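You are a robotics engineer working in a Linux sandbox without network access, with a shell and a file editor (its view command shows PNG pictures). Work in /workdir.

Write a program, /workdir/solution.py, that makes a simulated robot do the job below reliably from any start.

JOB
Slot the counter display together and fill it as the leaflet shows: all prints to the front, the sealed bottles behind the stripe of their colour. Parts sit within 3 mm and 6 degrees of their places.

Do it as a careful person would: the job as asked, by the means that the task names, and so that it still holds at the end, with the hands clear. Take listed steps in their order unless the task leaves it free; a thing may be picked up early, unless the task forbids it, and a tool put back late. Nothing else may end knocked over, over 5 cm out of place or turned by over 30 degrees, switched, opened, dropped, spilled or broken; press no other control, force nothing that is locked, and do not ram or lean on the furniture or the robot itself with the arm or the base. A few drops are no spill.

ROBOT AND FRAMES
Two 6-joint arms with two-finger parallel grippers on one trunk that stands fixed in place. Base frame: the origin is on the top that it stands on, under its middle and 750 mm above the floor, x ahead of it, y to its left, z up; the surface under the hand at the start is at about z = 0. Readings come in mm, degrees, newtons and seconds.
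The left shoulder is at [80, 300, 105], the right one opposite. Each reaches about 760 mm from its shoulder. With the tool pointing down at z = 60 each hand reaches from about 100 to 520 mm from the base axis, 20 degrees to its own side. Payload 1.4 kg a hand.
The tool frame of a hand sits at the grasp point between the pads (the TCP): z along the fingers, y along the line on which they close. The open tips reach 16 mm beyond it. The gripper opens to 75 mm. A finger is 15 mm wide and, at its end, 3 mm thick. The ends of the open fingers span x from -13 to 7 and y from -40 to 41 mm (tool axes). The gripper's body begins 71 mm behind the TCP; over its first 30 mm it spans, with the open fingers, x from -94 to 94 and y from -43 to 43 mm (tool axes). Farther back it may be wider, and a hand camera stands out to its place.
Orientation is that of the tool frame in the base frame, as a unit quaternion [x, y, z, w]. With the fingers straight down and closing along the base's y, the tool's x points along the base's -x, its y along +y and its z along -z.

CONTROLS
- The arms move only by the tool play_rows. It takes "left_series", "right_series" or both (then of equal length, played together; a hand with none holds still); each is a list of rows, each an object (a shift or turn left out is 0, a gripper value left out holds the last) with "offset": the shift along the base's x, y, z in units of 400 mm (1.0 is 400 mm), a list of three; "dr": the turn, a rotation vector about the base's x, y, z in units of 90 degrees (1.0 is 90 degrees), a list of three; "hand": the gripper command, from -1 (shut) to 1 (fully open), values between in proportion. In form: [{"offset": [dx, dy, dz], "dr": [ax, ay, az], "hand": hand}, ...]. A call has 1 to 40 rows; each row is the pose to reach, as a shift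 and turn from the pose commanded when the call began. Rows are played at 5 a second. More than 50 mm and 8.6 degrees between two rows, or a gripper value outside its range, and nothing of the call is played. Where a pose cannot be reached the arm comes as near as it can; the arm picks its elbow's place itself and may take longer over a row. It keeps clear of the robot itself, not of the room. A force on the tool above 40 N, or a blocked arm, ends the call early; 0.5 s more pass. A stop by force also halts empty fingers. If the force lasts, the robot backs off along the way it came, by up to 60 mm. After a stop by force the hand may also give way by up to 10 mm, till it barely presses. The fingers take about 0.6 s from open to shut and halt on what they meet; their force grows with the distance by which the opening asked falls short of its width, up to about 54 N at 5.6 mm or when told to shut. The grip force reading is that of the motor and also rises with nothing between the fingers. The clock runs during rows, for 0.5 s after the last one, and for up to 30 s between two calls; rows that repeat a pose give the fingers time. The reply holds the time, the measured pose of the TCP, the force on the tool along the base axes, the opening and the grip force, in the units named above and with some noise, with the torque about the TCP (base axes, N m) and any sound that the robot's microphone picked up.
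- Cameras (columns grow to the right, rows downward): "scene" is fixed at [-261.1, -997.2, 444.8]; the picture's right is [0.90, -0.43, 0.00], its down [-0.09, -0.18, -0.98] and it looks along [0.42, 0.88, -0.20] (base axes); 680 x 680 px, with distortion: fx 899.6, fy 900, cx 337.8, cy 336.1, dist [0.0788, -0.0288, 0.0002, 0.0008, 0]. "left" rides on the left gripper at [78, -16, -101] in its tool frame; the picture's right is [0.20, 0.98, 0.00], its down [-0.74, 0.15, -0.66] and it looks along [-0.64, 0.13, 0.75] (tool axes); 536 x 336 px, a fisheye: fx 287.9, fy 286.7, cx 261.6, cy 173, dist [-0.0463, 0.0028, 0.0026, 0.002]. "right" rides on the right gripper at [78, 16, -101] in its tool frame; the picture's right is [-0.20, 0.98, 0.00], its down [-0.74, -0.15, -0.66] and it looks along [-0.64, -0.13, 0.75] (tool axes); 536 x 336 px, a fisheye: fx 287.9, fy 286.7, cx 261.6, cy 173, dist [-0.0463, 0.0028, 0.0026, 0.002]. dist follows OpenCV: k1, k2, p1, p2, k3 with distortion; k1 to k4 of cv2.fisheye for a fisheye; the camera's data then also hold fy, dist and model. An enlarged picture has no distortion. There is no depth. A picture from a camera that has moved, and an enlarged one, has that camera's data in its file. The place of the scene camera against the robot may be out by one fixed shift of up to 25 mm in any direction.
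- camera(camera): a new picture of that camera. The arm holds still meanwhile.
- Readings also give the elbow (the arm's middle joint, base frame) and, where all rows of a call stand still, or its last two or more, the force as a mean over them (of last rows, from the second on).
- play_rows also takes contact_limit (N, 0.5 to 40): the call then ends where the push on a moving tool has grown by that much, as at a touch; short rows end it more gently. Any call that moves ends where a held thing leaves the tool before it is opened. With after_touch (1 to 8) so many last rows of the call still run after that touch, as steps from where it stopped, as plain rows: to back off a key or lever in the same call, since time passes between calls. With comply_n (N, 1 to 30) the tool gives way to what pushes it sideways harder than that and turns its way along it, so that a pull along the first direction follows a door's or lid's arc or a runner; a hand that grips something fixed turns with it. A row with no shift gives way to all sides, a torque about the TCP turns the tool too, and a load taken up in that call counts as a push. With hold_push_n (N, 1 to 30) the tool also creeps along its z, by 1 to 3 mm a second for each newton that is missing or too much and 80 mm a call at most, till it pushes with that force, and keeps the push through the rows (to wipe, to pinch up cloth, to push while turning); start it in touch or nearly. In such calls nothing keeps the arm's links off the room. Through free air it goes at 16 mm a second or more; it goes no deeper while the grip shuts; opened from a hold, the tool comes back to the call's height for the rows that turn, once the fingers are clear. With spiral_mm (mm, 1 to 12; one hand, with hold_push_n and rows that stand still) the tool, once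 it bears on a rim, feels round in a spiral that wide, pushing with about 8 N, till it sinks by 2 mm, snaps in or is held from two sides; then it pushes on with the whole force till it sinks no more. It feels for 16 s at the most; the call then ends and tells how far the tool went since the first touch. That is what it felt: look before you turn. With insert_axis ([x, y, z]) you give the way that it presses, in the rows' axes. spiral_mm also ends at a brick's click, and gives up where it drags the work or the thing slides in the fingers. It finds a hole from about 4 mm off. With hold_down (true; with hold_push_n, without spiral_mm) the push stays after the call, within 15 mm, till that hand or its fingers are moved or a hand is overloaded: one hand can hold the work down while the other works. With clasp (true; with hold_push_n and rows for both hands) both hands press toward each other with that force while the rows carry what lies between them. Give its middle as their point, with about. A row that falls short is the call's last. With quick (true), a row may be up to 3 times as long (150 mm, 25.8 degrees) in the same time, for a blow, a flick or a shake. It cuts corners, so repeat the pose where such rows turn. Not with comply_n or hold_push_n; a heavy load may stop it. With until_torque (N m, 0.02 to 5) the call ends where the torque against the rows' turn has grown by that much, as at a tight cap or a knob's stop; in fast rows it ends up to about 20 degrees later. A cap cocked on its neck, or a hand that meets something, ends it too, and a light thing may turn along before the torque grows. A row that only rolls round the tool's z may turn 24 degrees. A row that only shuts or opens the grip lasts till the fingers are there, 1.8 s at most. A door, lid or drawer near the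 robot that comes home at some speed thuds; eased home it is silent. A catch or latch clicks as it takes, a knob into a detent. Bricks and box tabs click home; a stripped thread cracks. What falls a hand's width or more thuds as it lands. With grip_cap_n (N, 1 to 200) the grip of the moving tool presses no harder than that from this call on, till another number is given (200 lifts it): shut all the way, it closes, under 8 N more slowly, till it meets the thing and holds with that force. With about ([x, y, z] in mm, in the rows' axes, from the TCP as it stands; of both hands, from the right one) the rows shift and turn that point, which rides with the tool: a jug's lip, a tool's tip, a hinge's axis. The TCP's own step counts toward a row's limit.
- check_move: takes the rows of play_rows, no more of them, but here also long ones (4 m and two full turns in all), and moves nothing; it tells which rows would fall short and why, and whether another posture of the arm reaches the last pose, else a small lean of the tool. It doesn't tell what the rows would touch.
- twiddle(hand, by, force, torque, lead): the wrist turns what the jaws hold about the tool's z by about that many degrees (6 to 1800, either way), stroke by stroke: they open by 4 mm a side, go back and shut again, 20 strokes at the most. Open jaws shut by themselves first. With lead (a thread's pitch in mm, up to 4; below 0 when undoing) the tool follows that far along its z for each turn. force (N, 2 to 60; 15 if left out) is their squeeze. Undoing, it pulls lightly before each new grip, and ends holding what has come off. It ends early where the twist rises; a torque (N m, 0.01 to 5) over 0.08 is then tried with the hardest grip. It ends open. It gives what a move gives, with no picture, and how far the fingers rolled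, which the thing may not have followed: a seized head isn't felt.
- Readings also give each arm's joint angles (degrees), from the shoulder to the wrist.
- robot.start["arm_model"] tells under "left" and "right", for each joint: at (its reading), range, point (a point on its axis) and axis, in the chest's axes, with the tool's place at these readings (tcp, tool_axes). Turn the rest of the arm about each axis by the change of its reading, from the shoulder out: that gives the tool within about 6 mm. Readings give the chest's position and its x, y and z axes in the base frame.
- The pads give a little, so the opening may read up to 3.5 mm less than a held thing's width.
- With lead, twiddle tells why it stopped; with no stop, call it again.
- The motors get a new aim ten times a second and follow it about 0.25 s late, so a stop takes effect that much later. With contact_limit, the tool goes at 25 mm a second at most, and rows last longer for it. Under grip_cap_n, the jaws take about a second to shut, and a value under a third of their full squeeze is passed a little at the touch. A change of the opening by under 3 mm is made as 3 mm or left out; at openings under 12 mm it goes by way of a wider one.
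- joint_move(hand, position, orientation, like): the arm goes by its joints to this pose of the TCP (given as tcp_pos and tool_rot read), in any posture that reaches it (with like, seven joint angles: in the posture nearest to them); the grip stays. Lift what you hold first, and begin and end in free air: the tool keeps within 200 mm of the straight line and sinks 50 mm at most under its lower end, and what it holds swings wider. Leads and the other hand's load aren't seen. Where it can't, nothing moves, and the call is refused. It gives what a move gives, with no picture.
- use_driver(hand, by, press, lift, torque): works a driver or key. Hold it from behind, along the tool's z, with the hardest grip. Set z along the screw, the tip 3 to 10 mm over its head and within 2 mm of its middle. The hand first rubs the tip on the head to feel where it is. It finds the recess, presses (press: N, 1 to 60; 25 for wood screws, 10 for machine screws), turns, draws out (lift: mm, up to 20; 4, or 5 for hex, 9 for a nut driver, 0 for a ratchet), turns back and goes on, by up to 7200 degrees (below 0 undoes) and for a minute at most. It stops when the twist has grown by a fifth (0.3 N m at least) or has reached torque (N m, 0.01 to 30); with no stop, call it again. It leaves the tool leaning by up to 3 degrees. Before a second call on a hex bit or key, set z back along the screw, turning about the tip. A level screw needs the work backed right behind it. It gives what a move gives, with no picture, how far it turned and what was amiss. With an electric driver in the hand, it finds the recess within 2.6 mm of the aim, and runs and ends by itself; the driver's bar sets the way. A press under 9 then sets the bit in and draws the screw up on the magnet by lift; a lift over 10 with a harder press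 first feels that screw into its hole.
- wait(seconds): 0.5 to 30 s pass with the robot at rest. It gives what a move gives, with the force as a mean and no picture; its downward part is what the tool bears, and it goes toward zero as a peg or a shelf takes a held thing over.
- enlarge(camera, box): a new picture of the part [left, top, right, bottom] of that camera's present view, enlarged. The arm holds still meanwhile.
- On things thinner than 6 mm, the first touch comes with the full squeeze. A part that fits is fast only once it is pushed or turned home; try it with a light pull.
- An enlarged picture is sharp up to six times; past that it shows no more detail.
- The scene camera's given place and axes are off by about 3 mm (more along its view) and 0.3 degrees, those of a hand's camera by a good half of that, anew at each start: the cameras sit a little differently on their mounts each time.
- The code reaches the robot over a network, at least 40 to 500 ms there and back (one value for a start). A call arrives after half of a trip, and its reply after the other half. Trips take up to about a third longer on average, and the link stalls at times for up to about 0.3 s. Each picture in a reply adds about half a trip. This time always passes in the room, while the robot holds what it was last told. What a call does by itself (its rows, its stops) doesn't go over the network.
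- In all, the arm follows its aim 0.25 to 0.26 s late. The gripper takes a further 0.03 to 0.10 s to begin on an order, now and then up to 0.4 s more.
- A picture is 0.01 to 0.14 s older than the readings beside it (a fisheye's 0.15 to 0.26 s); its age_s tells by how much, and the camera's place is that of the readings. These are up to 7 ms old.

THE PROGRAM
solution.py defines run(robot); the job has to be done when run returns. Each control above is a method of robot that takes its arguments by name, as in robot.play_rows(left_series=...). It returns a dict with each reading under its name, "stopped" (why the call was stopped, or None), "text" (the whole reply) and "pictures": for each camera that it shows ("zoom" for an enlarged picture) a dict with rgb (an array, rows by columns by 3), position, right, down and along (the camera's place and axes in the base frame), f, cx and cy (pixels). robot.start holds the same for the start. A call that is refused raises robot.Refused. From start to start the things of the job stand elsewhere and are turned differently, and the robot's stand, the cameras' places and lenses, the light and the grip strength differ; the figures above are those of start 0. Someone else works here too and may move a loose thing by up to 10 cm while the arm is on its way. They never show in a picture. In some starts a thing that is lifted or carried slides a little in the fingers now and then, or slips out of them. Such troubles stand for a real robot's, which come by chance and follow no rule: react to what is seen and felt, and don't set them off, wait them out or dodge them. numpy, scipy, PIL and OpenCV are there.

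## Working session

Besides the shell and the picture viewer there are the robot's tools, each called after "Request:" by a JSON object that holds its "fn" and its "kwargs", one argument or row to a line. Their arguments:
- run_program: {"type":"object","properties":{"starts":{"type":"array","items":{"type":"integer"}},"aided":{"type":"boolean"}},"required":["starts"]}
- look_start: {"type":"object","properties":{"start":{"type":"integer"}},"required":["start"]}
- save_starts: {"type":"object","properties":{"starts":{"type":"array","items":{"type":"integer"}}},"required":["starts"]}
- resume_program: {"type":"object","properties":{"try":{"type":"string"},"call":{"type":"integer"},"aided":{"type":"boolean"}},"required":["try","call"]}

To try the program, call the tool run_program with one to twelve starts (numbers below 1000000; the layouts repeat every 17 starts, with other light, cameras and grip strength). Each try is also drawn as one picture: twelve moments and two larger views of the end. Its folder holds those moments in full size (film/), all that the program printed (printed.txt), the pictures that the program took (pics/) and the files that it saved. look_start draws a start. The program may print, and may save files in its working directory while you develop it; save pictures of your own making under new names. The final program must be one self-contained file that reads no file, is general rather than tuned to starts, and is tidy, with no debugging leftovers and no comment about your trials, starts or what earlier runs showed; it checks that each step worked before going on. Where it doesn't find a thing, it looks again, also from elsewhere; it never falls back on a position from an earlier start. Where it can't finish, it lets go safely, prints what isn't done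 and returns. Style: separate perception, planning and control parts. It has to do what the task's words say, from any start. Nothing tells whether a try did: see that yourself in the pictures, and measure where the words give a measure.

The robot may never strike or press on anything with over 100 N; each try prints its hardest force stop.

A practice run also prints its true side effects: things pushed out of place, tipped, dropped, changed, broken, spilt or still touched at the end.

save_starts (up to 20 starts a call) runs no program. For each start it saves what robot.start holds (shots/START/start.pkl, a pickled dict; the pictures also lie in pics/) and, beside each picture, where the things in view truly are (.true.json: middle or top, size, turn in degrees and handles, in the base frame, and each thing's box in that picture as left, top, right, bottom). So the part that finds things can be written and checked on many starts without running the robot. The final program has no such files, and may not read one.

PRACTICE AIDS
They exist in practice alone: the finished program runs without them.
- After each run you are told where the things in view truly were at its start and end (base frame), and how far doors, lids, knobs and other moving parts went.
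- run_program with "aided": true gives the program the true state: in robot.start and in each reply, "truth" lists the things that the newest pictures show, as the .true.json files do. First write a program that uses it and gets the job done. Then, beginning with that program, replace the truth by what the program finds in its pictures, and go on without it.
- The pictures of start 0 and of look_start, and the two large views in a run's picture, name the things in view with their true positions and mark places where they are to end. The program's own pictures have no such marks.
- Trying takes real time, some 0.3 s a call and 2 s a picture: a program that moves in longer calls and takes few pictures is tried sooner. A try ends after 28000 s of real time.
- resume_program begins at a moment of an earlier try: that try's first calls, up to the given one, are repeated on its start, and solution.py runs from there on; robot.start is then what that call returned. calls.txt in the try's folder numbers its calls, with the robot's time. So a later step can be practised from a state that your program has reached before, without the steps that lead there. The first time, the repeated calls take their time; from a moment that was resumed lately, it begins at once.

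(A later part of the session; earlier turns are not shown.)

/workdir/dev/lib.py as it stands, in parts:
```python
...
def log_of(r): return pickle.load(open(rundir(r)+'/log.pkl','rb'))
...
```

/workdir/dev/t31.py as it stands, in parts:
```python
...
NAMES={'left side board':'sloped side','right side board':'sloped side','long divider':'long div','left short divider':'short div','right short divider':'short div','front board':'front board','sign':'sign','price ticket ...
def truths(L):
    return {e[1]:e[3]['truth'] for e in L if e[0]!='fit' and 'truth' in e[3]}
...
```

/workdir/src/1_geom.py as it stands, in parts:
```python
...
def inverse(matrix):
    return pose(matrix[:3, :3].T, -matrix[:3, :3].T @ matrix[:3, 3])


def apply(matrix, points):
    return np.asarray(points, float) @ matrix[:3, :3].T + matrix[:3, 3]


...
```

```bash
cd /workdir && cat dev/hooks.py build.sh dev/t49.py; ls dev/var; for f in anch dense soft crease; do echo "--- $f"; cat dev/var/$f.py; done; cat dev/t48.py dev/lib.py dev/rep.py
```

```text
# ---------------- development hooks (not part of the final program) ----------------
import pickle, traceback, time as _time, base64, os
np.set_printoptions(precision=1, suppress=True, linewidth=200)
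LOG = []
RESUME = globals().get('RESUME'); STOP = globals().get('STOP')
class Recorder:
    def __init__(s, robot, first=0):
        s._r = robot; s.start = robot.start; s.Refused = robot.Refused; s.n = first; s.last = robot.start
        LOG.append(('start', s.n, {}, s._strip(robot.start)))
    def _strip(s, r):
        r = dict(r); r['pictures'] = {k: {a: b for a, b in v.items() if a != 'rgb'} for k, v in r.get('pictures', {}).items()}; return r
    def truth(s, things):
        things = things.get('things', things) if isinstance(things, dict) else things
        try:
            line = '; '.join('%s %s y%s t%s' % (_ab(t['name']), ','.join('%g' % v for v in t.get('centre', ())), t.get('yaw'), t.get('tilt')) for t in things)
        except Exception: line = str(things)[:300]
        _tr.write('%d %s\n' % (s.n, line)); _tr.flush()
    def __getattr__(s, name):
        def call(**kw):
            s.n += 1
            r = getattr(s._r, name)(**kw)
            for p in r.get('pictures', {}).values(): p['call'] = s.n
            LOG.append((name, s.n, kw, s._strip(r)))
            if 'time_s' in r: s.last = r
            if r.get('stopped'): say('  STOPPED', s.n, r['stopped'], r['text'][:200])
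            if 'truth' in r: s.truth(r['truth'])
            for k in r:
                if 'reach' in k or 'sound' in k or 'slip' in k: say('  NOTE', s.n, k, r[k])
            return r
        return call
_out = open('trace.txt', 'w'); _tr = open('truth.txt', 'w')
def say(*a):
    print(*a, file=_out); _out.flush()
_view_init = View.__init__
def _vi(s, picture):
    _view_init(s, picture); s.call = picture.get('call', 0)
View.__init__ = _vi
def _state(t):
    return dict(name=t.name, pose=t.pose, home=t.home, offset=t.offset, play=t.play, carrier=None if t.carrier is None else t.carrier.name,
                opening=2 * (np.abs(t.shape.solids[1].corners[:, 1]).max() - 27.5) if t.name == 'gripper' else None)
_fit = fit
def _ab(n): return ''.join(w[0] for w in n.split()) if ' ' in n else n
def fit(view, things, others, reaches):
    before = [_state(t) for t in things]
    q = _fit(view, things, others, reaches)
    LOG.append(('fit', view.call, dict(camera=view.pose, before=before, after=[_state(t) for t in things], others=[_state(t) for t in others], reaches=reaches), q))
    if not _quiet: say('  fit', view.call, things[0].name, six_of(things[0].pose), len(things), '%.2f' % q)
    return q
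def _wrap(cls, name, after):
    f = getattr(cls, name, None)
    if f is None: return
    def g(self, *a, **k):
        r = f(self, *a, **k); after(self, r, *a, **k); return r
    setattr(cls, name, g)
def _watched(job, r, arm, part, *a, **k):
    P = job.place_of(part); holder = job.right if part.carrier is job.right.hand else job.left
    say('    at', (apply(P, part.foot) - part.foot).ravel(), 'rot', six_of(P)[3:], 'hand', six_of(inverse(part.pose) @ holder.tool @ pose(np.diag([-1., 1, -1]))), 'F', np.array(ROBOT.last[holder.side + '_contact_force']))
_wrap(Job, 'watch', _watched)
_best_of = Scene.best_of
def best_of(sc, view, part, guesses, play, *a):
    global _quiet; _quiet = True
    r = _best_of(sc, view, part, guesses, play, *a); _quiet = False
    say('  best_of', view.call, _ab(part.name), len(guesses), '%.2f' % r, 'play %g' % play[0], six_of(inverse(part.seat) @ part.offset) if part.carrier is sc.base else six_of(inverse(guesses[0]) @ part.offset)); return r
Scene.best_of = best_of; _quiet = False
_wrap(Gripper, 'note_plane', lambda h, r, *a: say('    plane', np.array(h.planes[-1])[[1, 3, 5]].round(2).tolist(), np.median(h.planes, 0)[[1, 3, 5]].round(2).tolist()))
_wrap(Job, 'sits', lambda job, r, part, *a: say('  SITS', _ab(part.name), r))
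_wrap(Scene, 'note_lean', lambda sc, r, *a: say('  LEAN', r))
_wrap(Scene, 'note_stripes', lambda sc, r, *a: say('  stripes', r, sc.stripes))
_wrap(Scene, 'find', lambda sc, r, view, root, near=False: say('  FIND', 'near' * near, root.name, r, six_of(root.pose)))
_search = search
def search(*a):
    r = _search(*a); say('    search', six_of(r[0]), '%.2f' % r[1]); return r
_pass_gate = Job.pass_gate
def pass_gate(job, arm, part, over, inside, within):
    n = ROBOT.n; _pass_gate(job, arm, part, over, inside, within); say('  GATE', _ab(part.name), '%.0f' % (inside[2, 3] + 10), 'calls', ROBOT.n - n)
Job.pass_gate = pass_gate
_wrap(Arm, 'move', lambda arm, r, *g, **k: say('  move', ROBOT.n, arm.side[0], arm.tool[:3, 3].round(), 'miss', difference(arm.tool, g[-1]), 'dq', (arm.angles - arm.wanted).round(1), 'sag', arm.sag))
_wrap(Arm, 'grip', lambda arm, r, *g, **k: say('  grip', ROBOT.n, arm.side[0], arm.opening, np.array(ROBOT.last[arm.side + '_contact_force'])))
_wrap(Job, 'calibrate', lambda job, r, arm, *g, **k: say('  calibrated', arm.kinematics.errors, six_of(job.base.pose), six_of(job.rack.pose)))
_wrap(Scene, 'note_bottles', lambda sc, r, *a: say('  bottles', [(b.kind, b.pose[:2, 3].round().tolist()) for b in sc.bottles if b.carrier is None]))
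_read_print = read_print
def read_print(view, bottle, others):
    r = _read_print(view, bottle, others); say('    print %.1f doubt %.2f yaw %.1f' % (*r, yaw_of(bottle.pose) + r[0])); return r
_spot = spot_bottles
def spot_bottles(*a):
    r = _spot(*a); say('    spots', ' '.join('%s%.2f(%d,%d)' % (k[0], s, x, y) for s, k, x, y in r[:9])); return r
def _seats(job):
    pass
def _things(job):
    return [job.base, job.rack, job.left.hand, job.right.hand] + job.scene.parts()
def _save(job, k):
    T = _things(job)
    d = dict(new=1, white=job.scene.white, stripes=job.scene.stripes, loads=[a.load and T.index(a.load) for a in (job.left, job.right)], step=k, call=ROBOT.n, start=START, bottles=[b.kind for b in job.scene.bottles],
             things=[(None if t.carrier is None else T.index(t.carrier), {a: b for a, b in vars(t).items() if a not in ('shape', 'carrier')}) for t in T],
             arms=[dict({a: b for a, b in vars(arm).items() if isinstance(b, (np.ndarray, float, list))}, errors=arm.kinematics.errors) for arm in (job.left, job.right)],
             job={a: b for a, b in vars(job).items() if isinstance(b, (np.ndarray, float, int))})
    pickle.dump(d, open('ck%d.pkl' % k, 'wb'))
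def _load(job, d, reply):
    job.scene.bottles[:] = [Bottle(c) for c in d['bottles']]
    T = _things(job)
    for t, (c, v) in zip(T, d['things']):
        vars(t).update({a: b for a, b in v.items() if a in ('home', 'offset', 'play', 'planes') or t in job.scene.bottles}); t.carrier = None if c is None else T[c]
    for arm, v in zip((job.left, job.right), d['arms']):
        v = dict(v); v.setdefault('tip', np.eye(4)); arm.kinematics.set_errors(v.pop('errors')); vars(arm).update(v); arm.take(reply)
    for arm in (job.left, job.right):
        if 'new' not in d:
            for t in T:
                if t.carrier is arm.hand: t.home = t.offset = inverse(arm.tool) @ arm.camera @ t.offset
        arm.taken_from = (job.rack, job.boards['sign'].in_rack, IN_RACK)
        arm.load = ([t for t in T if t.carrier is arm.hand] + [None])[0]
        if arm.load is not None and arm.taken_at is None: arm.load_opening = arm.opening; arm.taken_at = arm.tool
    job.scene.stripes = d.get('stripes', {})
    vars(job).update(d['job']); job.scene.white = d.get('white', np.array([160., 165, 160]))
_steps = Job.steps
def _dev_steps(job):
    steps = _steps(job); first = 0
    if RESUME:
        _load(job, CK, NOW); first = CK['step'] + 1
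    def wrapped(k, name, step):
        def f():
            say('STEP', k, name, 'call', ROBOT.n, 't', ROBOT.last['time_s'])
            try: step()
            except Trouble as e: say('  TROUBLE', ROBOT.n, repr(e)); raise
            except Exception: say(traceback.format_exc()); raise
            _save(job, k); _seats(job)
        return f
    return [(name, wrapped(k, name, step)) for k, (name, step) in enumerate(steps)][first:STOP]
Job.steps = _dev_steps
_run = run
def run(robot):
    global ROBOT, START, CK, NOW
    ROBOT = Recorder(robot); NOW = START = robot.start
    if RESUME:
        CK = pickle.loads(base64.b64decode(RESUME)); START = CK['start']; ROBOT.start = dict(START, pictures={k: dict(v, rgb=v['rgb'] if v['rgb'] is not None else np.zeros(v['size'], np.uint8)) for k, v in START['pictures'].items()}); ROBOT.n = CK['call']
    START = dict(START, pictures={k: dict(v, rgb=None, size=v['rgb'].shape if v['rgb'] is not None else v['size']) for k, v in START['pictures'].items() if k != 'scene'})
    try: _run(ROBOT)
    except Exception: print(traceback.format_exc()[-600:])
    say('END call', ROBOT.n, 't', ROBOT.last['time_s'], 'cpu', _time.process_time())
    pickle.dump(LOG, open('log.pkl', 'wb'))
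#!/bin/sh
# build.sh final | build.sh [STOP [RUN STEP]]
cd /workdir; cat src/*.py > solution.py
if [ "$1" != final ]; then
  echo "STOP = ${1:-None}" >> solution.py
  [ -n "$2" ] && python3 -c "
import base64,pickle,glob,sys
f=sorted(glob.glob('runs/$2/ck$3.pkl'))[-1]; b=open(f,'rb').read()
print('RESUME =',base64.b64encode(b)); print(f,'call',pickle.loads(b)['call'],file=sys.stderr)" >> solution.py
  cat dev/hooks.py >> solution.py
fi
python3 -m py_compile solution.py
# held boards replayed (new format); argv: tag, variant file, [start filter], [name]
import sys,time,lib
if sys.argv[2]!='-':
    for f in sys.argv[2].split('+'): exec(open('var/'+f+'.py').read(),vars(lib))
from t31 import *
D=sum((pickle.load(open('held_%s.pkl'%t,'rb')) for t in sys.argv[1].split(',')),[]); HANDS={}; E={}; t0=time.time()
which=sys.argv[3].split(',') if len(sys.argv)>3 else None; only=sys.argv[4] if len(sys.argv)>4 else None; bad=[]
for i,(r,name,B,seq) in enumerate(D):
    if which and r[9:] not in which: continue
    if r=='025_start1' and name in('right short divider','front board'): continue
    hand=HANDS.setdefault(r,Gripper()); out=[]; part=copy(K[name])
    for k,(e,tr) in enumerate(seq[:14]):
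        v=View(pic_of(r,e[1])); v.pose=e[2]['camera']; T,O=rebuild(e[2]['before'],e[2]['others'])
        g=[o for o in O if o.name=='gripper'][0]; hand.offset,hand.shape=g.pose,g.shape; base=[o for o in O if o.name=='base'][0]
        O=[o for o in O if np.linalg.norm(o.pose[:3,3]-g.pose[:3,3])<260]
        if k==0: part.put(hand,inverse(g.pose)@e[2]['before'][0]['pose'],JUST_TAKEN)
        sc=Scene.__new__(Scene); sc.parts=lambda:[]; sc.base=base
        sc.update=lambda view,things,reaches:fit(view,things,O,reaches)
        sc.follow_board(v,part,FINE if v.model is None else COARSE)
        m=miss({0:tr},B,0,name,inverse(base.pose)@part.pose)
        if m is not None: out.append(m)
    o=np.array(out); E.setdefault(name.split()[-2][0]+name.split()[-1][0],[]).append(o[1:])
    if only==name or only=='all': print(r[9:],name,' '.join('(%.1f %.1f %.1f)'%tuple(a) for a in o),flush=True)
    if np.abs(o[1:]).max()>2.2: bad.append('%s:%s:%.0f'%(r[9:],''.join(w[0] for w in name.split()),np.abs(o[1:]).max()))
print(sys.argv[2],'t',round(time.time()-t0),' '.join(bad))
for n,e in list(E.items())+[('all',sum(E.values(),[]))]:
    e=np.vstack(e); print('   ',n,'mean',e.mean(0),'rms',np.sqrt((e**2).mean(0)),'over 2.2:',(np.abs(e).max(1)>2.2).sum(),'of',len(e))
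anch.py
blind.py
crease.py
dense.py
dense16.py
dense30.py
show.py
soft.py
verb.py
--- anch
STAY=(0.7,0.25,0.7,0.3,0.4,0.3); SLID=(1.5,0.25,5,0.3,1.0,0.3); MARGIN=0.06; GUESS=(0,-3,-6,3); NEED=0.4
def follow_board(self, view, board, reaches):
    hand = board.carrier
    wide = np.array([1,2,1,2,1,2]) if len(hand.planes) < 3 else 1
    if board.play[0]==4: board.anchor=board.offset
    start = hand.flatten(board.anchor)
    stayed = self.best_of(view, board, [start], np.array(STAY)*wide, reaches); offset=board.offset
    slid = self.best_of(view, board, [start@shift(z=z) for z in GUESS], np.array(SLID)*wide, reaches) if stayed<.85 else 0
    if slid > max(stayed+MARGIN,NEED): board.anchor=board.offset
    else: board.offset=offset
    if max(stayed,slid) > 0.6 and reaches is FINE: hand.note_plane(board.offset)
Scene.follow_board=follow_board
--- dense
import inspect
_s=open('/workdir/src/1_geom.py').read(); _s=_s[_s.index('class Shape'):]
_s=_s.replace("count = max(2, round","count = max(6 if spacing==2 and solid.colour in (TEAL,KRAFT) or len(solids)==1 else 2, round")
_s=_s.replace("        rows = np.array(rows)\n","""        rows = np.array(rows)
        for side in (-1, 1):
            beside = rows[:, 0:3] + 0.02 * side * (rows[:, 6:9] - rows[:, 9:12])
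            within = (np.einsum("sfk,nk->nsf", self.planes[..., :3], beside) + self.planes[..., 3]).max(axis=2) < 0
            same = np.all(self.colours[rows[:, 13].astype(int), None] == self.colours, axis=2)
            rows = rows[~np.any(within & same, axis=1) | (rows[:, 12] > 0)]
""")
exec(_s)
--- soft
def tally(self, placed, within):
    return np.sum(self.weights*self.trust*np.exp(-0.5*(self.errors(placed)/(1.5*within))**2)), np.sum(self.trust ** 2)
Edges.tally=tally
--- crease
_s=open('/workdir/src/4_edges.py').read(); _s=_s[_s.index('def sharp_edges'):_s.index('def round_edges')]
_s=_s.replace("np.where(alike, 0.35, 1.0)","np.where(alike, np.where((inside[2] != outside[2])[keep] & (shape.radii[index]==0),0.7,0.35), 1.0)")
exec(_s)
# cache of all looks at boards held by the left hand (new log format)
from t31 import *
out=[]
for d in sorted(glob.glob('/workdir/runs/%s_start*'%sys.argv[1]),key=lambda d:int(d.split('start')[-1])):
    r=os.path.basename(d)
    if not os.path.exists(d+'/log.pkl'): continue
    L=log_of(r); TR=truths(L); B=base_true(TR); rows={}; seqs=[]
    for e in L:
        if e[0]=='fit' and e[2]['before'][0]['carrier']=='gripper' and 'bottle' not in e[2]['before'][0]['name'] and e[2]['before'][0]['name']!='sign': rows.setdefault(e[1],[]).append(e)
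    for n,es in rows.items():
        name=es[0][2]['before'][0]['name']
        if not seqs or seqs[-1][1]!=name: seqs.append((r,name,B,[]))
        seqs[-1][3].append((es[0],TR.get(n)))
    out+=seqs
pickle.dump(out,open('held_%s.pkl'%sys.argv[1],'wb')); print(len(out),sum(len(s[3]) for s in out))
import glob,os,sys,json,pickle
def load_src(g, upto='9'):
    for f in sorted(glob.glob('/workdir/src/*.py')):
        if os.path.basename(f)[0]<=upto: exec(compile(open(f).read(),f,'exec'),g)
load_src(globals())
sys.path.append('/workdir'); from mont import mont
np.set_printoptions(precision=2,suppress=True,linewidth=200)
def rundir(r): return sorted(glob.glob(f'/workdir/runs/{r}'))[-1]
def log_of(r): return pickle.load(open(rundir(r)+'/log.pkl','rb'))
_PM={}
def pic_of(r,n,log=None):
    if r not in _PM:
        fs=[f for f in sorted(glob.glob(rundir(r)+'/pics/*.png'),key=lambda f:int(os.path.basename(f).split('_')[0])) if not os.path.basename(f).startswith('000')]
        ns=[e[1] for e in log_of(r) if e[0] in('camera','enlarge')]
        _PM[r]=dict(zip(ns,fs[-len(ns):]))
    f=_PM[r][n]; d=json.load(open(f[:-4]+'.json')); d['rgb']=cv2.imread(f)[...,::-1].copy(); return d
def bright(v,sc=1):
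    im=np.clip(255*(v.rgb[...,::-1]/255)**.7,0,255).astype(np.uint8)
    return cv2.resize(im,None,fx=sc,fy=sc,interpolation=cv2.INTER_CUBIC)
def dots(im,px,col,sc=1,r=4):
    for a,c in zip(px,col if isinstance(col,list) else [col]*len(px)):
        if np.all(np.abs(a)<5000): cv2.circle(im,tuple(((a+.5)*sc*4-2).astype(int)),r,c,-1,cv2.LINE_AA,2)
_S={}
def shape_of(s):
    if not _S:
        _S.update({k:b.shape for k,b in kit().items()}); _S['base']=base_shape(); _S['rack']=rack_shape()
    if s['name']=='gripper': return gripper_shape(s['opening'])
    if s['name'] not in _S: _S[s['name']]=Bottle(s['name'].split()[0]).shape
    return _S[s['name']]
def rebuild(states,others):
    T={}
    for s in states:
        t=Thing(s['name'],shape_of(s)); t.home,t.offset,t.play=s['home'],s['offset'],s['play']; T[s['name']+str(len(T))]=(t,s)
    for t,s in T.values():
        if s['carrier']:
            c=[u for u,q in T.values() if q['name']==s['carrier']]
            if c: t.carrier=c[0]
            else: t.carrier=Thing(s['carrier'],None); t.carrier.offset=s['pose']@inverse(s['offset'])
    O=[]
    for s in others:
        t=Thing(s['name'],shape_of(s)); t.offset=s['pose']; O.append(t)
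    return [t for t,s in T.values()],O
def overlay(v,things,others,sc=1):
    im=bright(v,sc); eye=inverse(v.pose); P={t:eye@t.pose for t in things+others}; scn=[(t.shape,P[t]) for t in things+others]
    for t in things:
        e=Edges(v,t.shape,P[t],scn,max(2,np.radians(.25)*v.focal[0])); er=e.errors(eye@t.pose); w=max(0.8,np.radians(.1)*v.focal[0])
        dots(im,v.project(apply(eye@t.pose,e.points)),[(0,255,0) if abs(a)<w and b>0 else (0,0,255) for a,b in zip(er,e.weights)],sc,int(3+sc))
    return im
def fit_at(r,n,which='after',log=None):
    e=[e for e in (log or log_of(r)) if e[0]=='fit' and e[1]==n]; e=e[-1] if which=='after' else e[0]
    v=View(pic_of(r,n)); v.pose=e[2]['camera']; return (v,*rebuild(e[2][which],e[2]['others']),e)
def plot(curves,xl,yl,title='',size=260,grid=.5):
    im=np.full((size,size,3),255,np.uint8); f=lambda x,y:np.c_[(np.array(x)-xl[0])/(xl[1]-xl[0])*size,(yl[1]-np.array(y))/(yl[1]-yl[0])*size].round().astype(np.int32)
    for g in np.arange(-100,100)*grid:
        for p in (f([g,g],yl),f(xl,[g,g])): cv2.polylines(im,[p],False,(150,)*3 if g==0 else (225,)*3)
    for (x,y),c in zip(curves,[(200,0,0),(0,0,200),(0,140,0),(0,140,200),(160,0,160),(0,0,0)]*9):
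        p=f(x,y); cv2.polylines(im,[p],False,c,1,cv2.LINE_AA)
        for a in p: cv2.circle(im,tuple(a),2,c,-1)
    cv2.putText(im,title,(5,15),0,.5,(0,0,0)); cv2.rectangle(im,(0,0),(size-1,size-1),(0,0,0)); return im
if __name__=='__main__':
    r=sys.argv[1]; sc=float(sys.argv[2]); L=log_of(r); ims=[]
    for n in sys.argv[3:]:
        v,T,O,e=fit_at(r,int(n),log=L); im=overlay(v,T,O,sc); cv2.putText(im,n,(5,18),0,.6,(0,255,255),2); ims.append(im)
    mont('/workdir/v/a.png',ims,min(len(ims),max(1,int(1700//ims[0].shape[1]))),ims[0].shape[1])
import sys,glob,re,os,json
# one short report per try
for d in sorted(glob.glob('/workdir/runs/%s_start*'%sys.argv[1]),key=lambda d:int(d.split('start')[-1])):
    if not os.path.exists(d+'/trace.txt'): print(d,'no trace'); continue
    T=open(d+'/trace.txt').read().split('\n')
    g=[l.split()[1:] for l in T if l.startswith('  GATE')]
    ev=[l.strip()[:150] for l in T if re.search('TROUBLE|STOPPED|NOTE|Error|FIND .* False|stripes False',l)]
    print(os.path.basename(d),[l for l in T if l.startswith('END')],'| long gates',' '.join('%s%s:%s'%(a[0],a[1],a[3]) for a in g if int(a[3])>22),'| lean',[l.split()[1] for l in T if 'LEAN' in l],'| finds',sum(l.startswith('  bottles') for l in T))
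    for e in ev[:8]: print('    ',e)
```

```bash
cd /workdir && cat dev/t31.py dev/t50.py dev/t41.py; ls runs | tail -30; ls dev/*.pkl
```

```text
# in-hand estimate against truth
from lib import *
K=kit()
NAMES={'left side board':'sloped side','right side board':'sloped side','long divider':'long div','left short divider':'short div','right short divider':'short div','front board':'front board','sign':'sign','price ticket':'ticket'}
def truths(L):
    return {e[1]:e[3]['truth'] for e in L if e[0]!='fit' and 'truth' in e[3]}
def base_true(TR):
    for n in sorted(TR):
        for t in TR[n]:
            if t['name']=='display base': return flat_pose(*(np.array(t['centre'][:2])+10*np.array([np.cos(np.radians(t['yaw']+90)),np.sin(np.radians(t['yaw']+90))])),t['yaw']+90)
def miss(TR,B,n,name,rel):
    bottle='bottle' in name
    c=apply(B@rel,(0,0,60.2 if bottle else K[name].height/2))
    ts=[t for t in TR[n] if (name.split()[0]+' spray' if bottle else NAMES[name]) in t['name']]
    if not ts: return None
    t=min(ts,key=lambda t:np.linalg.norm(t['centre']-c)); return c-t['centre']
if __name__=='__main__':
  for d in sorted(glob.glob('/workdir/runs/%s_start*'%sys.argv[1]),key=lambda d:int(d.split('start')[-1])):
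    r=os.path.basename(d); L=log_of(r); TR=truths(L); B=base_true(TR); rows={}; k=0; last=None
    for e in L:
        if e[0]!='fit' or e[2]['after'][0]['name']!='base' or e[2]['after'][-1]['carrier'] not in ('camera','gripper'): continue
        a=e[2]['after']; m=miss(TR,B,e[1],a[-1]['name'],inverse(a[0]['pose'])@a[-1]['pose'])
        if a[-1]['name']!=last: k+=1; last=a[-1]['name']
        if m is not None: rows.setdefault((k,last),[]).append(m)
    print(r[4:],' '.join('%s(%.1f %.1f %.1f)'%(''.join(w[0] for w in n.split()),*np.median(v[:6],0)) for (k,n),v in rows.items()))
# base fits: does a multi-start find better ones than the logged?
from t31 import *
import time
t0=time.time(); N=0
for d in sorted(glob.glob('/workdir/runs/%s_start*'%sys.argv[1]),key=lambda d:int(d.split('start')[-1])):
    r=os.path.basename(d)
    if not os.path.exists(d+'/log.pkl') or r[9:] not in sys.argv[2].split(','): continue
    L=log_of(r); out=[]; qs=[]
    for e in L:
        if e[0]!='fit' or e[2]['before'][0]['name']!='base' or e[1]<32: continue
        qs.append(e[3])
        if e[3]>.62 or (r=='025_start1' and e[1]>163): continue
        v=View(pic_of(r,e[1])); v.pose=e[2]['camera']; res=[]
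        for by in (0*X,3*X,-3*X,3*Y,-3*Y):
            T,O=rebuild(e[2]['before'],e[2]['others']); T[0].home=T[0].offset=T[0].offset@shift(*by)
            for t in T[1:]: t.offset=t.home
            res.append((fit(v,T,O,e[2]['reaches']),T[0].pose))
        q,P=max(res,key=lambda a:a[0]); dd=six_of(inverse(e[2]['after'][0]['pose'])@P); N+=1
        if q>e[3]+.06 and np.linalg.norm(dd[:3])>1: out.append('%d:%.2f>%.2f/%.2f(%.0f %.0f %.0f)'%(e[1],e[3],q,res[0][0],*dd[:3]))
    print(r,'n',len(qs),'pct',np.percentile(qs,[5,25,50,75]),len(out),' '.join(out[:14]),flush=True)
print(N,time.time()-t0)
# estimate of the held part against truth, look by look
from t31 import *
r=sys.argv[1]; a,b=int(sys.argv[2]),int(sys.argv[3]); L=log_of(r); TR=truths(L); B=base_true(TR); rows={}
for e in L:
    if e[0]!='fit' or not a<=e[1]<=b: continue
    s=e[2]['before'][0]
    if s['carrier']=='gripper': rows.setdefault(e[1],[]).append(e)
for n,es in rows.items():
    base=[o for o in es[0][2]['others'] if o['name']=='base'][0]['pose']; name=es[0][2]['before'][0]['name']
    f=lambda s:miss(TR,B,n,name,inverse(base)@s['pose'])
    if f(es[0][2]['before'][0]) is None: continue
    t=min(TR[n],key=lambda t:np.linalg.norm(t['centre']-es[0][2]['before'][0]['pose'][:3,3]-(0,0,90 if name=='sign' else 20)))
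    print(n,name[:6],'before',f(es[0][2]['before'][0]).round(1),*['%s %.2f'%(f(e[2]['after'][0]).round(1),e[3]) for e in es[:2]],'best',*['%s %.2f'%(f(e[2]['after'][0]).round(1),e[3]) for e in [max(es,key=lambda e:e[3])] if len(es)>2],t['yaw'],t['tilt'])
017_start1
018_start1
019_start1
020_start1
021_start0
021_start10
021_start11
021_start12
021_start2
021_start3
021_start4
021_start5
021_start6
021_start7
021_start8
021_start9
022_start2
023_start2
024_start2
025_start1
025_start13
025_start14
025_start15
025_start16
025_start17
025_start24
025_start25
025_start27
025_start28
025_start29
dev/baseP.pkl
dev/baseT.pkl
dev/bheld.pkl
dev/bres.pkl
dev/held.pkl
dev/held_025.pkl
dev/rackP.pkl
```

```bash
cd /workdir/dev && cat > t51.py <<'E'
# true pose of held things in the (estimated true) tool frame, call by call: shows slides
from t31 import *
for r in sys.argv[1:]:
    L=log_of(r); TR=truths(L); rows={}
    for e in L:
        if e[0]=='fit' and e[2]['before'][0]['carrier']=='gripper' and e[2]['before'][0]['name']!='sign': rows.setdefault(e[1],e)
    last=None
    for n,e in rows.items():
        s=e[2]['before'][0]; name=s['name']; g=[o for o in e[2]['others'] if o['name']=='gripper'][0]['pose']
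        ts=[t for t in TR[n] if (name.split()[0]+' spray' if 'bottle' in name else NAMES[name]) in t['name']]
        if not ts: continue
        t=min(ts,key=lambda t:np.linalg.norm(t['centre']-s['pose'][:3,3]-(0,0,60 if 'bottle' in name else 25)))
        if name!=last: print('\n',r,name,n,end=': '); last=name
        c=apply(inverse(g),t['centre']); print('(%.0f %.0f t%d)'%(c[0],c[2],t['tilt']),end=' ')
E
OMP_NUM_THREADS=1 python3 t51.py 025_start27 025_start29 025_start1 | cut -c1-420
```

```text
 025_start27 left side board 45: (2 21 t1) (3 21 t1) (3 21 t0) (2 21 t0) (3 22 t0) 
 025_start27 right side board 72: (2 15 t0) (2 14 t0) (1 14 t0) (1 15 t0) (1 15 t0) 
 025_start27 long divider 97: (-2 19 t0) (-2 19 t0) (-2 18 t0) (-2 19 t0) (-2 18 t1) (-2 18 t1) 
 025_start27 left short divider 127: (-20 26 t1) (-20 25 t0) (-20 26 t0) (-20 26 t0) (-20 26 t0) (-21 25 t2) (-21 26 t0) (-21 26 t0) (-20 26 t0) (-20 25 t0) (-20 25 t0) 
 025_start27 right short divider 168: (-17 29 t4) (-17 30 t4) (-18 29 t4) (-18 30 t3) (-18 29 t4) (-18 29 t3) (-17 30 t2) (-18 29 t1) (-18 29 t1) (-19 29 t1) 
 025_start27 front board 206: (-2 21 t1) (-3 20 t1) (-2 21 t0) (-2 20 t0) (-2 21 t0) (-2 20 t0) 
 025_start27 rose bottle 240: (10 54 t9) (10 54 t1) (9 54 t0) (9 54 t0) (9 54 t1) (9 54 t2) 
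 025_start27 mint bottle 268: (9 57 t9) (8 56 t2) (8 57 t1) (8 57 t1) (8 57 t1) (7 56 t1) (7 56 t1) (7 56 t1) 
 025_start27 lemon bottle 302: (9 53 t8) (9 52 t1) (9 52 t0) (8 52 t1) (8 53 t1) (8 52 t1) 
 025_start27 rose bottle 331: (10 49 t11) (11 49 t3) (10 49 t2) (10 49 t2) (10 49 t1) (10 49 t1) (9 49 t1) (9 49 t1) 
 025_start27 mint bottle 363: (10 51 t12) (9 52 t3) (10 51 t3) (10 51 t1) (10 52 t1) (9 51 t1) (9 51 t1) 
 025_start27 lemon bottle 393: (11 51 t13) (10 50 t3) (10 51 t1) (10 51 t1) (11 50 t1) (11 51 t1) (10 51 t1) 
 025_start27 price ticket 472: (3 22 t5) (4 22 t4) (3 22 t4) (3 22 t5) (4 22 t5) (3 22 t5) 
 025_start29 left side board 43: (1 16 t1) (2 16 t0) (1 16 t1) (1 16 t0) (1 16 t0) 
 025_start29 right side board 71: (5 15 t1) (6 15 t0) (5 16 t0) (5 15 t0) (5 15 t1) 
 025_start29 long divider 96: (1 18 t0) (1 17 t1) (1 18 t0) (0 18 t0) (0 18 t0) (0 17 t2) (0 17 t2) 
 025_start29 left short divider 127: (-18 26 t3) (-19 27 t3) (-20 26 t3) (-19 26 t3) (-19 26 t3) (-19 26 t3) (-19 26 t2) (-18 27 t2) (-19 26 t2) (-19 26 t1) (-19 26 t1) 
 025_start29 right short divider 163: (-17 30 t5) (-17 30 t5) (-17 29 t5) (-17 29 t5) (-17 29 t4) (-17 29 t4) (-17 29 t5) (-17 29 t5) (-17 29 t5) (-17 29 t5) (-18 29 t6) (-18 29 t7) (-18 29 t7) (-18 29 t7) (-18 29 t7) (-19 28 t9) (-18 29 t7) (-18 30 t7) (-18 29 t7) (-18 29 t7) (-18 29 t8) (-18 27 t9) (-18 29 t7) (-19 28 t7) (-18 29 t8) (-18 29 t8) (-19 28 t8) (-19 27 t9) (-18 28 t7) (-19 28 t7) (-18 28 t1) (-19 29 t1
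 025_start29 front board 329: (-0 20 t0) (-1 20 t0) (-1 20 t0) (-0 20 t0) (-0 20 t0) (-0 20 t0) (-0 20 t0) (-0 20 t0) (-1 20 t0) 
 025_start29 rose bottle 370: (9 49 t11) (9 49 t5) (9 50 t2) (10 50 t1) (10 49 t1) (9 50 t2) (10 50 t2) 
 025_start29 mint bottle 401: (8 50 t12) (9 50 t5) (9 51 t2) (9 51 t2) (9 51 t1) (9 50 t1) 
 025_start29 lemon bottle 431: (9 53 t11) (9 53 t2) (8 53 t1) (9 53 t2) (10 53 t2) (10 52 t2) 
 025_start29 rose bottle 459: (10 50 t14) (10 50 t5) (10 50 t1) (10 50 t1) (11 51 t1) (11 50 t1) 
 025_start29 mint bottle 485: (8 50 t15) (8 50 t5) (8 50 t5) (9 50 t1) (9 50 t1) (9 50 t1) (9 50 t1) 
 025_start29 lemon bottle 515: (7 50 t15) (8 50 t6) (8 50 t5) (8 50 t4) (7 50 t1) (7 51 t1) (8 51 t1) (7 50 t1) 
 025_start29 price ticket 581: (5 22 t5) (6 22 t4) (5 21 t5) (5 22 t5) (5 22 t5) (5 21 t5) 
 025_start1 left side board 45: (-0 15 t1) (0 16 t0) (-0 15 t0) (0 15 t0) (-1 15 t0) 
 025_start1 right side board 73: (2 18 t1) (2 17 t1) (2 17 t0) (2 17 t0) (2 16 t0) (2 16 t0) (1 17 t0) (2 17 t0) (2 17 t1) (2 17 t1) (2 17 t1) 
 025_start1 long divider 115: (-2 18 t0) (-1 18 t1) (-1 18 t1) (-1 18 t0) (-1 18 t0) (-2 18 t0) 
 025_start1 left short divider 143: (-20 25 t1) (-20 25 t1) (-20 25 t1) (-20 25 t1) (-21 25 t1) (-21 25 t1) (-21 25 t1) (-21 24 t2) (-21 25 t1) 
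 025_start1 right short divider 178: (-20 24 t1) (-20 24 t0) (-21 24 t0) (-21 24 t0) (-21 24 t2) (-21 24 t2) (-22 24 t2) (-22 24 t2) (-22 24 t2) (-22 24 t4) (-21 25 t1) (-20 25 t2) (-20 25 t3) (-20 24 t3) (-20 24 t3) (-21 24 t3) (-21 24 t2) (-21 23 t1) (-22 23 t1) (-21 24 t1) (-21 24 t1) (-22 23 t1) (-22 23 t1) (-22 24 t2) (-22 24 t2) (-22 24 t3) (-23 25 t3) (-22 24 t2) (-22 24 t2) (-23 24 t2) (-22 24 t2) (-23 24 t3)
 025_start1 front board 396: (-2 18 t0) (-3 18 t0) (-3 17 t1) (-4 18 t2) (-3 18 t1) (-2 17 t1) (-3 17 t1) (-3 18 t2) (-4 18 t1) (-4 18 t2) (-3 18 t3) 
```

```bash
cd /workdir/dev && cat ev.py; OMP_NUM_THREADS=1 python3 ev.py 025_start29 150 166 | cut -c1-220; grep -n -A32 "^STEP 6" ../runs/025_start29/trace.txt | cut -c1-200
```

```text
# truth changes per call: ev.py RUN first last [filter]
import sys,pickle,glob,numpy as np
r=sys.argv[1]; a,b=int(sys.argv[2]),int(sys.argv[3]); flt=sys.argv[4] if len(sys.argv)>4 else ''
L=pickle.load(open(glob.glob('/workdir/runs/'+r)[-1]+'/log.pkl','rb'))
ab=lambda n:''.join(w[0] for w in n.split())
S=[]
for name,n,kw,rep in L:
    if name=='fit' or 'truth' not in rep: continue
    out=[]; used=set()
    for t in rep['truth']:
        if 'centre' not in t or t.get('yaw') is None: continue
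        c=np.array(t['centre']); cand=[(np.linalg.norm(s['c']-c),i) for i,s in enumerate(S) if s['name']==t['name'] and i not in used]
        same=sum(u['name']==t['name'] for u in rep['truth'])
        have=sum(s['name']==t['name'] for s in S)
        if not cand or (have<same and min(cand)[0]>5):
            S.append(dict(name=t['name'],c=c,y=t['yaw'],t=t['tilt'])); used.add(len(S)-1); continue
        # exact matches of other entries come first
        others=[np.array(u['centre']) for u in rep['truth'] if u['name']==t['name'] and u is not t]
        cand=[(d+(1000 if d>3 and any(np.linalg.norm(S[i]['c']-o)<3 for o in others) else 0),i) for d,i in cand]
        d,i=min(cand); s=S[i]; used.add(i)
        if np.any(s['c']!=c) or s['y']!=t['yaw'] or s['t']!=t['tilt']:
            if flt in t['name']: out.append('%s%d %s y%g t%g'%(ab(t['name']),i,','.join('%g'%v for v in c),t['yaw'],t['tilt']))
            s.update(c=c,y=t['yaw'],t=t['tilt'])
    if a<=n<=b and out: print(n,name[:4],'open',rep.get('left_opening'),'|','; '.join(out))
150 play open 14.1 | sd2 293,262,37 y0 t0
160 play open 2.1 | pt0 233,40,24 y-90 t3; sd1 267,40,59 y-90 t0; br19 351,40,13 y-90 t0
161 play open 2.1 | sd1 267,69,128 y-90 t1
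162 play open 2.0 | sd1 292,216,101 y0 t5
163 came open None | sd1 292,216,100 y0 t5
164 play open 2.0 | sd1 290,215,93 y0 t5
165 enla open None | sd1 290,215,92 y0 t5
166 play open 2.0 | sd1 289,216,85 y0 t5
298:STEP 6 fit the right short divider call 152 t 284.5
299-  move 153 l [271.  59. 171.] miss [-0.3 -0.5  0.6 -0.1 -0.2  0.3] dq [ 0.1 -0.2  0.1 -0.2  0.1  0.4] sag [ 0.  -0.  -0.3  0.2  0.   0.2]
300-  move 154 l [271.  59. 108.] miss [-0.2 -0.8  0.1 -0.  -0.1  0.2] dq [ 0.2 -0.   0.  -0.1  0.1  0.4] sag [ 0.  -0.  -0.3  0.2  0.   0.2]
301-  fit 155 rack [355.8  34.9   1.3  -0.6   0.1   0.7] 4 0.72
302-  move 156 l [270.  59.  65.] miss [-0.6 -0.6  0.6 -0.1 -0.   0. ] dq [ 0.1 -0.1 -0.   0.  -0.1  0.1] sag [ 0.  -0.  -0.3  0.2  0.   0.2]
303-  fit 157 rack [355.7  34.5   1.1  -0.4   0.    0.8] 4 0.77
304-  move 158 l [270.  60.  54.] miss [-0.1  0.4  0.5 -0.  -0.1 -0.1] dq [ 0.  -0.2  0.1  0.   0.1 -0.1] sag [ 0.  -0.  -0.3  0.2  0.   0.2]
305-  grip 159 l 2.1 [-0.9 -0.1  1.8]
306-  move 160 l [271.  60.  79.] miss [ 0.3  0.6 -2.1  0.2  0.1 -0.2] dq [-0.1  0.2  0.3 -0.2  0.  -0.3] sag [ 0.  -0.  -0.3  0.2  0.   0.2]
307-  move 161 l [270.  90. 147.] miss [-0.9  0.2 -1.6  0.1  0.2  0.3] dq [ 0.   0.   0.4 -0.2 -0.   0.4] sag [ 0.  -0.  -0.3  0.2  0.   0.2]
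308-  move 162 l [268. 213. 125.] miss [-0.1 -1.5  1.  -0.2  0.   0.1] dq [ 0.2  0.  -0.2  0.2 -0.1  0.3] sag [ 0.  -0.  -0.3  0.2  0.   0.2]
309-  fit 163 base [294.3 236.9   0.3   0.4   0.1   0.8] 5 0.72
310-  best_of 163 rsd 1 0.31 play 1 [ 0.3 -0.   0.   0.   0.1  0. ]
311-  best_of 163 rsd 1 0.51 play 5 [1.7 0.  0.9 0.  0.3 0. ]
312-    at [ 1.5 -0.7 70.   1.5 -0.1 69.1] rot [-0.2  0.6  0.4] hand [-28.2   0.3  42.5   0.3 -14.8  -0.2] F [ 2.7 -1.7  2.5]
313-  move 164 l [266. 212. 117.] miss [-0.3 -1.4 -0.   0.1 -0.  -0.1] dq [ 0.4  0.1 -0.1  0.1  0.1  0.3] sag [ 0.  -0.  -0.3  0.2  0.   0.2]
314-  fit 165 base [294.5 237.    0.8   0.2  -0.1   0.9] 5 0.74
315-  best_of 165 rsd 1 0.33 play 1 [-0.2  0.  -0.1 -0.  -0.1 -0. ]
316-  best_of 165 rsd 1 0.35 play 5 [-0.7  0.   0.   0.   0.2 -0. ]
317-    at [-0.6 -1.5 61.5 -0.6 -1.7 61.2] rot [ 0.2  0.2 -0.1] hand [-28.    0.2  42.7   0.3 -14.7  -0.2] F [ 2.2  0.3 -0.2]
318-  move 166 l [265. 213. 109.] miss [-1.6 -1.3  0.7  0.   0.1 -0.2] dq [ 0.4 -0.1 -0.   0.3  0.   0.3] sag [ 0.  -0.  -0.3  0.2  0.   0.2]
319-  move 167 l [267. 214. 109.] miss [ 0.6  0.   0.5 -0.  -0.1  0.1] dq [-0.  -0.1 -0.1 -0.   0.1  0. ] sag [-0.2  0.  -0.3 -0.   0.   0.1]
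320-  fit 168 base [294.5 236.7   0.4   0.2  -0.1   0.9] 5 0.73
321-  best_of 168 rsd 1 0.31 play 1 [-0.2  0.  -0.1 -0.  -0.1 -0. ]
322-  best_of 168 rsd 1 0.28 play 5 [-0.5  0.   0.1  0.   0.2 -0. ]
323-    at [ 0.5  0.3 54.   0.5  0.6 54.3] rot [ 0.1 -0.2  0.2] hand [-27.7   0.2  42.7   0.3 -14.6  -0.2] F [-0.4 -0.7  0.4]
324-  move 169 l [267. 213.  95.] miss [ 0.4 -0.4  0.4 -0.1 -0.3  0.2] dq [ 0.1 -0.3  0.1 -0.3  0.   0.2] sag [-0.2  0.  -0.3 -0.   0.   0.1]
325-  fit 170 base [294.4 236.3   0.4   0.2  -0.1   0.9] 5 0.73
326-  best_of 170 rsd 1 0.31 play 1 [-0.1  0.   0.   0.   0.  -0. ]
327-  best_of 170 rsd 1 0.30 play 5 [-0.2  0.   0.2  0.   0.2 -0. ]
328-    at [ 0.7 -0.1 40.2  0.7  0.3 40.6] rot [-0.1 -0.3  0.2] hand [-27.7   0.2  42.7   0.3 -14.6  -0.2] F [0.7 0.  1.5]
329-  GATE rsd 50 calls 5
330-  move 171 l [269. 213.  86.] miss [ 2.1 -0.7  2.3 -0.1 -0.5 -0.3] dq [ 0.  -0.1 -0.4 -0.1 -0.  -0.3] sag [-0.2  0.  -0.3 -0.   0.   0.1]
--
581:STEP 6 fit the right short divider call 291 t 493.8
582-  move 292 l [268. 214. 133.] miss [ 1.3  0.   0.5  0.1 -0.2  0.2] dq [ 0.1  0.2 -0.3  0.   0.3  0.1] sag [-0.1 -0.1 -0.2 -0.   0.2  0.1]
583-  fit 293 base [294.1 235.9   0.6   0.1   0.1   0.8] 5 0.70
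584-  best_of 293 rsd 1 0.29 play 1 [ 0.1 -0.   0.   0.   0.   0. ]
585-  best_of 293 rsd 1 0.27 play 5 [ 0.2 -0.   0.3 -0.   0.2 -0. ]
586-    at [ 1.2  1.1 67.6  1.2  1.5 67.5] rot [0.3 0.1 0.3] hand [-27.5   0.3  52.9   0.3 -12.9  -0.2] F [ 1.9 -2.1  2.2]
587-  move 294 l [267. 213. 128.] miss [ 0.3 -0.3  0.   0.2 -0.1 -0.1] dq [ 0.2  0.1 -0.1 -0.   0.2  0. ] sag [-0.1 -0.1 -0.2 -0.   0.2  0.1]
588-  fit 295 base [294.7 236.7   0.3   0.1  -0.1   0.8] 5 0.69
589-  best_of 295 rsd 1 0.18 play 1 [-0.1  0.   0.1 -0.   0.  -0. ]
590-  best_of 295 rsd 1 0.22 play 5 [-0.4  0.   0.9 -0.   0.2 -0. ]
591-  best_of 295 rsd 10 0.26 play 5 [-6.8  0.   1.3 -0.   8.7 -0. ]
592-    at [ 0.2 -0.6 62.3  0.2 -0.7 62. ] rot [ 0.2  0.2 -0. ] hand [-27.4   0.2  52.8   0.3 -12.9  -0.2] F [4.4 0.4 2.1]
593-  move 296 l [268. 214. 119.] miss [ 0.7 -0.1  0.3  0.1 -0.   0.2] dq [ 0.   0.1 -0.2  0.   0.1  0.1] sag [-0.1 -0.1 -0.2 -0.   0.2  0.1]
594-  fit 297 base [294.5 236.7   0.2   0.1  -0.2   0.9] 5 0.67
595-  best_of 297 rsd 1 0.14 play 1 [-0.   0.   0.1 -0.   0.  -0. ]
596-  best_of 297 rsd 1 0.18 play 5 [-0.3  0.   1.3 -0.   0.2 -0. ]
597-  best_of 297 rsd 10 0.25 play 5 [-6.8  0.   1.2 -0.   8.8 -0. ]
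598-    at [ 0.6  0.4 53.7  0.6  0.5 53.5] rot [0.1 0.1 0.1] hand [-27.4   0.2  52.7   0.3 -13.   -0.2] F [ 3.2 -1.6  1.1]
599-  move 298 l [268. 215. 105.] miss [ 0.6  1.1 -0.   0.1 -0.2  0.3] dq [-0.2 -0.   0.  -0.1  0.2  0.2] sag [-0.1 -0.1 -0.2 -0.   0.2  0.1]
600-  fit 299 base [295.1 237.2   0.4   0.2  -0.1   0.9] 5 0.67
601-  best_of 299 rsd 1 0.16 play 1 [-0.   0.   0.1 -0.   0.  -0. ]
602-  best_of 299 rsd 1 0.17 play 5 [-0.1  0.   1.  -0.   0.2 -0. ]
603-  best_of 299 rsd 10 0.48 play 5 [ -7.4  -0.  -13.    0.    0.    0. ]
604-    at [-7.1  0.7 26.9 -7.1  1.4 26.9] rot [ 0.1 -0.   0.5] hand [-20.    0.3  65.7   0.3 -13.   -0.2] F [ 2.6 -1.3  1.6]
605-  GATE rsd 50 calls 4
606-  move 300 l [274. 215. 106.] miss [-1.4  0.8 -0.5  0.  -0.   0.4] dq [-0.1 -0.4  0.4 -0.   0.   0.2] sag [-0.1 -0.1 -0.2 -0.   0.2  0.1]
607-  move 301 l [275. 215. 106.] miss [ 0.4  0.7 -0.2  0.2 -0.   0.2] dq [-0.1  0.1 -0.   0.   0.2  0.1] sag [-0.   0.1 -0.4  0.   0.1 -0. ]
608-  move 302 l [275. 215. 106.] miss [ 0.4  0.6 -0.1  0.1 -0.   0.1] dq [-0.1  0.1 -0.  -0.   0.1  0.1] sag [ 0.   0.1 -0.4 -0.   0.  -0.1]
609-  fit 303 base [294.8 236.9   0.3   0.1  -0.3   0.9] 5 0.67
610-  best_of 303 rsd 1 0.36 play 1 [ 0.1 -0.  -0.  -0.   0.   0. ]
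611-  best_of 303 rsd 1 0.36 play 5 [ 0.4 -0.  -0.3 -0.  -0.1 -0. ]
612-    at [ 0.7  0.7 28.4  0.7  0.9 28.1] rot [0.2 0.2 0.1] hand [-20.2   0.3  65.7   0.3 -13.   -0.2] F [-0.1 -0.4 -1. ]
613-  move 304 l [275. 215. 106.] miss [ 0.5  0.6 -0.   0.2  0.1 -0.2] dq [-0.1  0.1 -0.1  0.   0.1 -0.2] sag [ 0.   0.1 -0.4 -0.   0.  -0.1]
```

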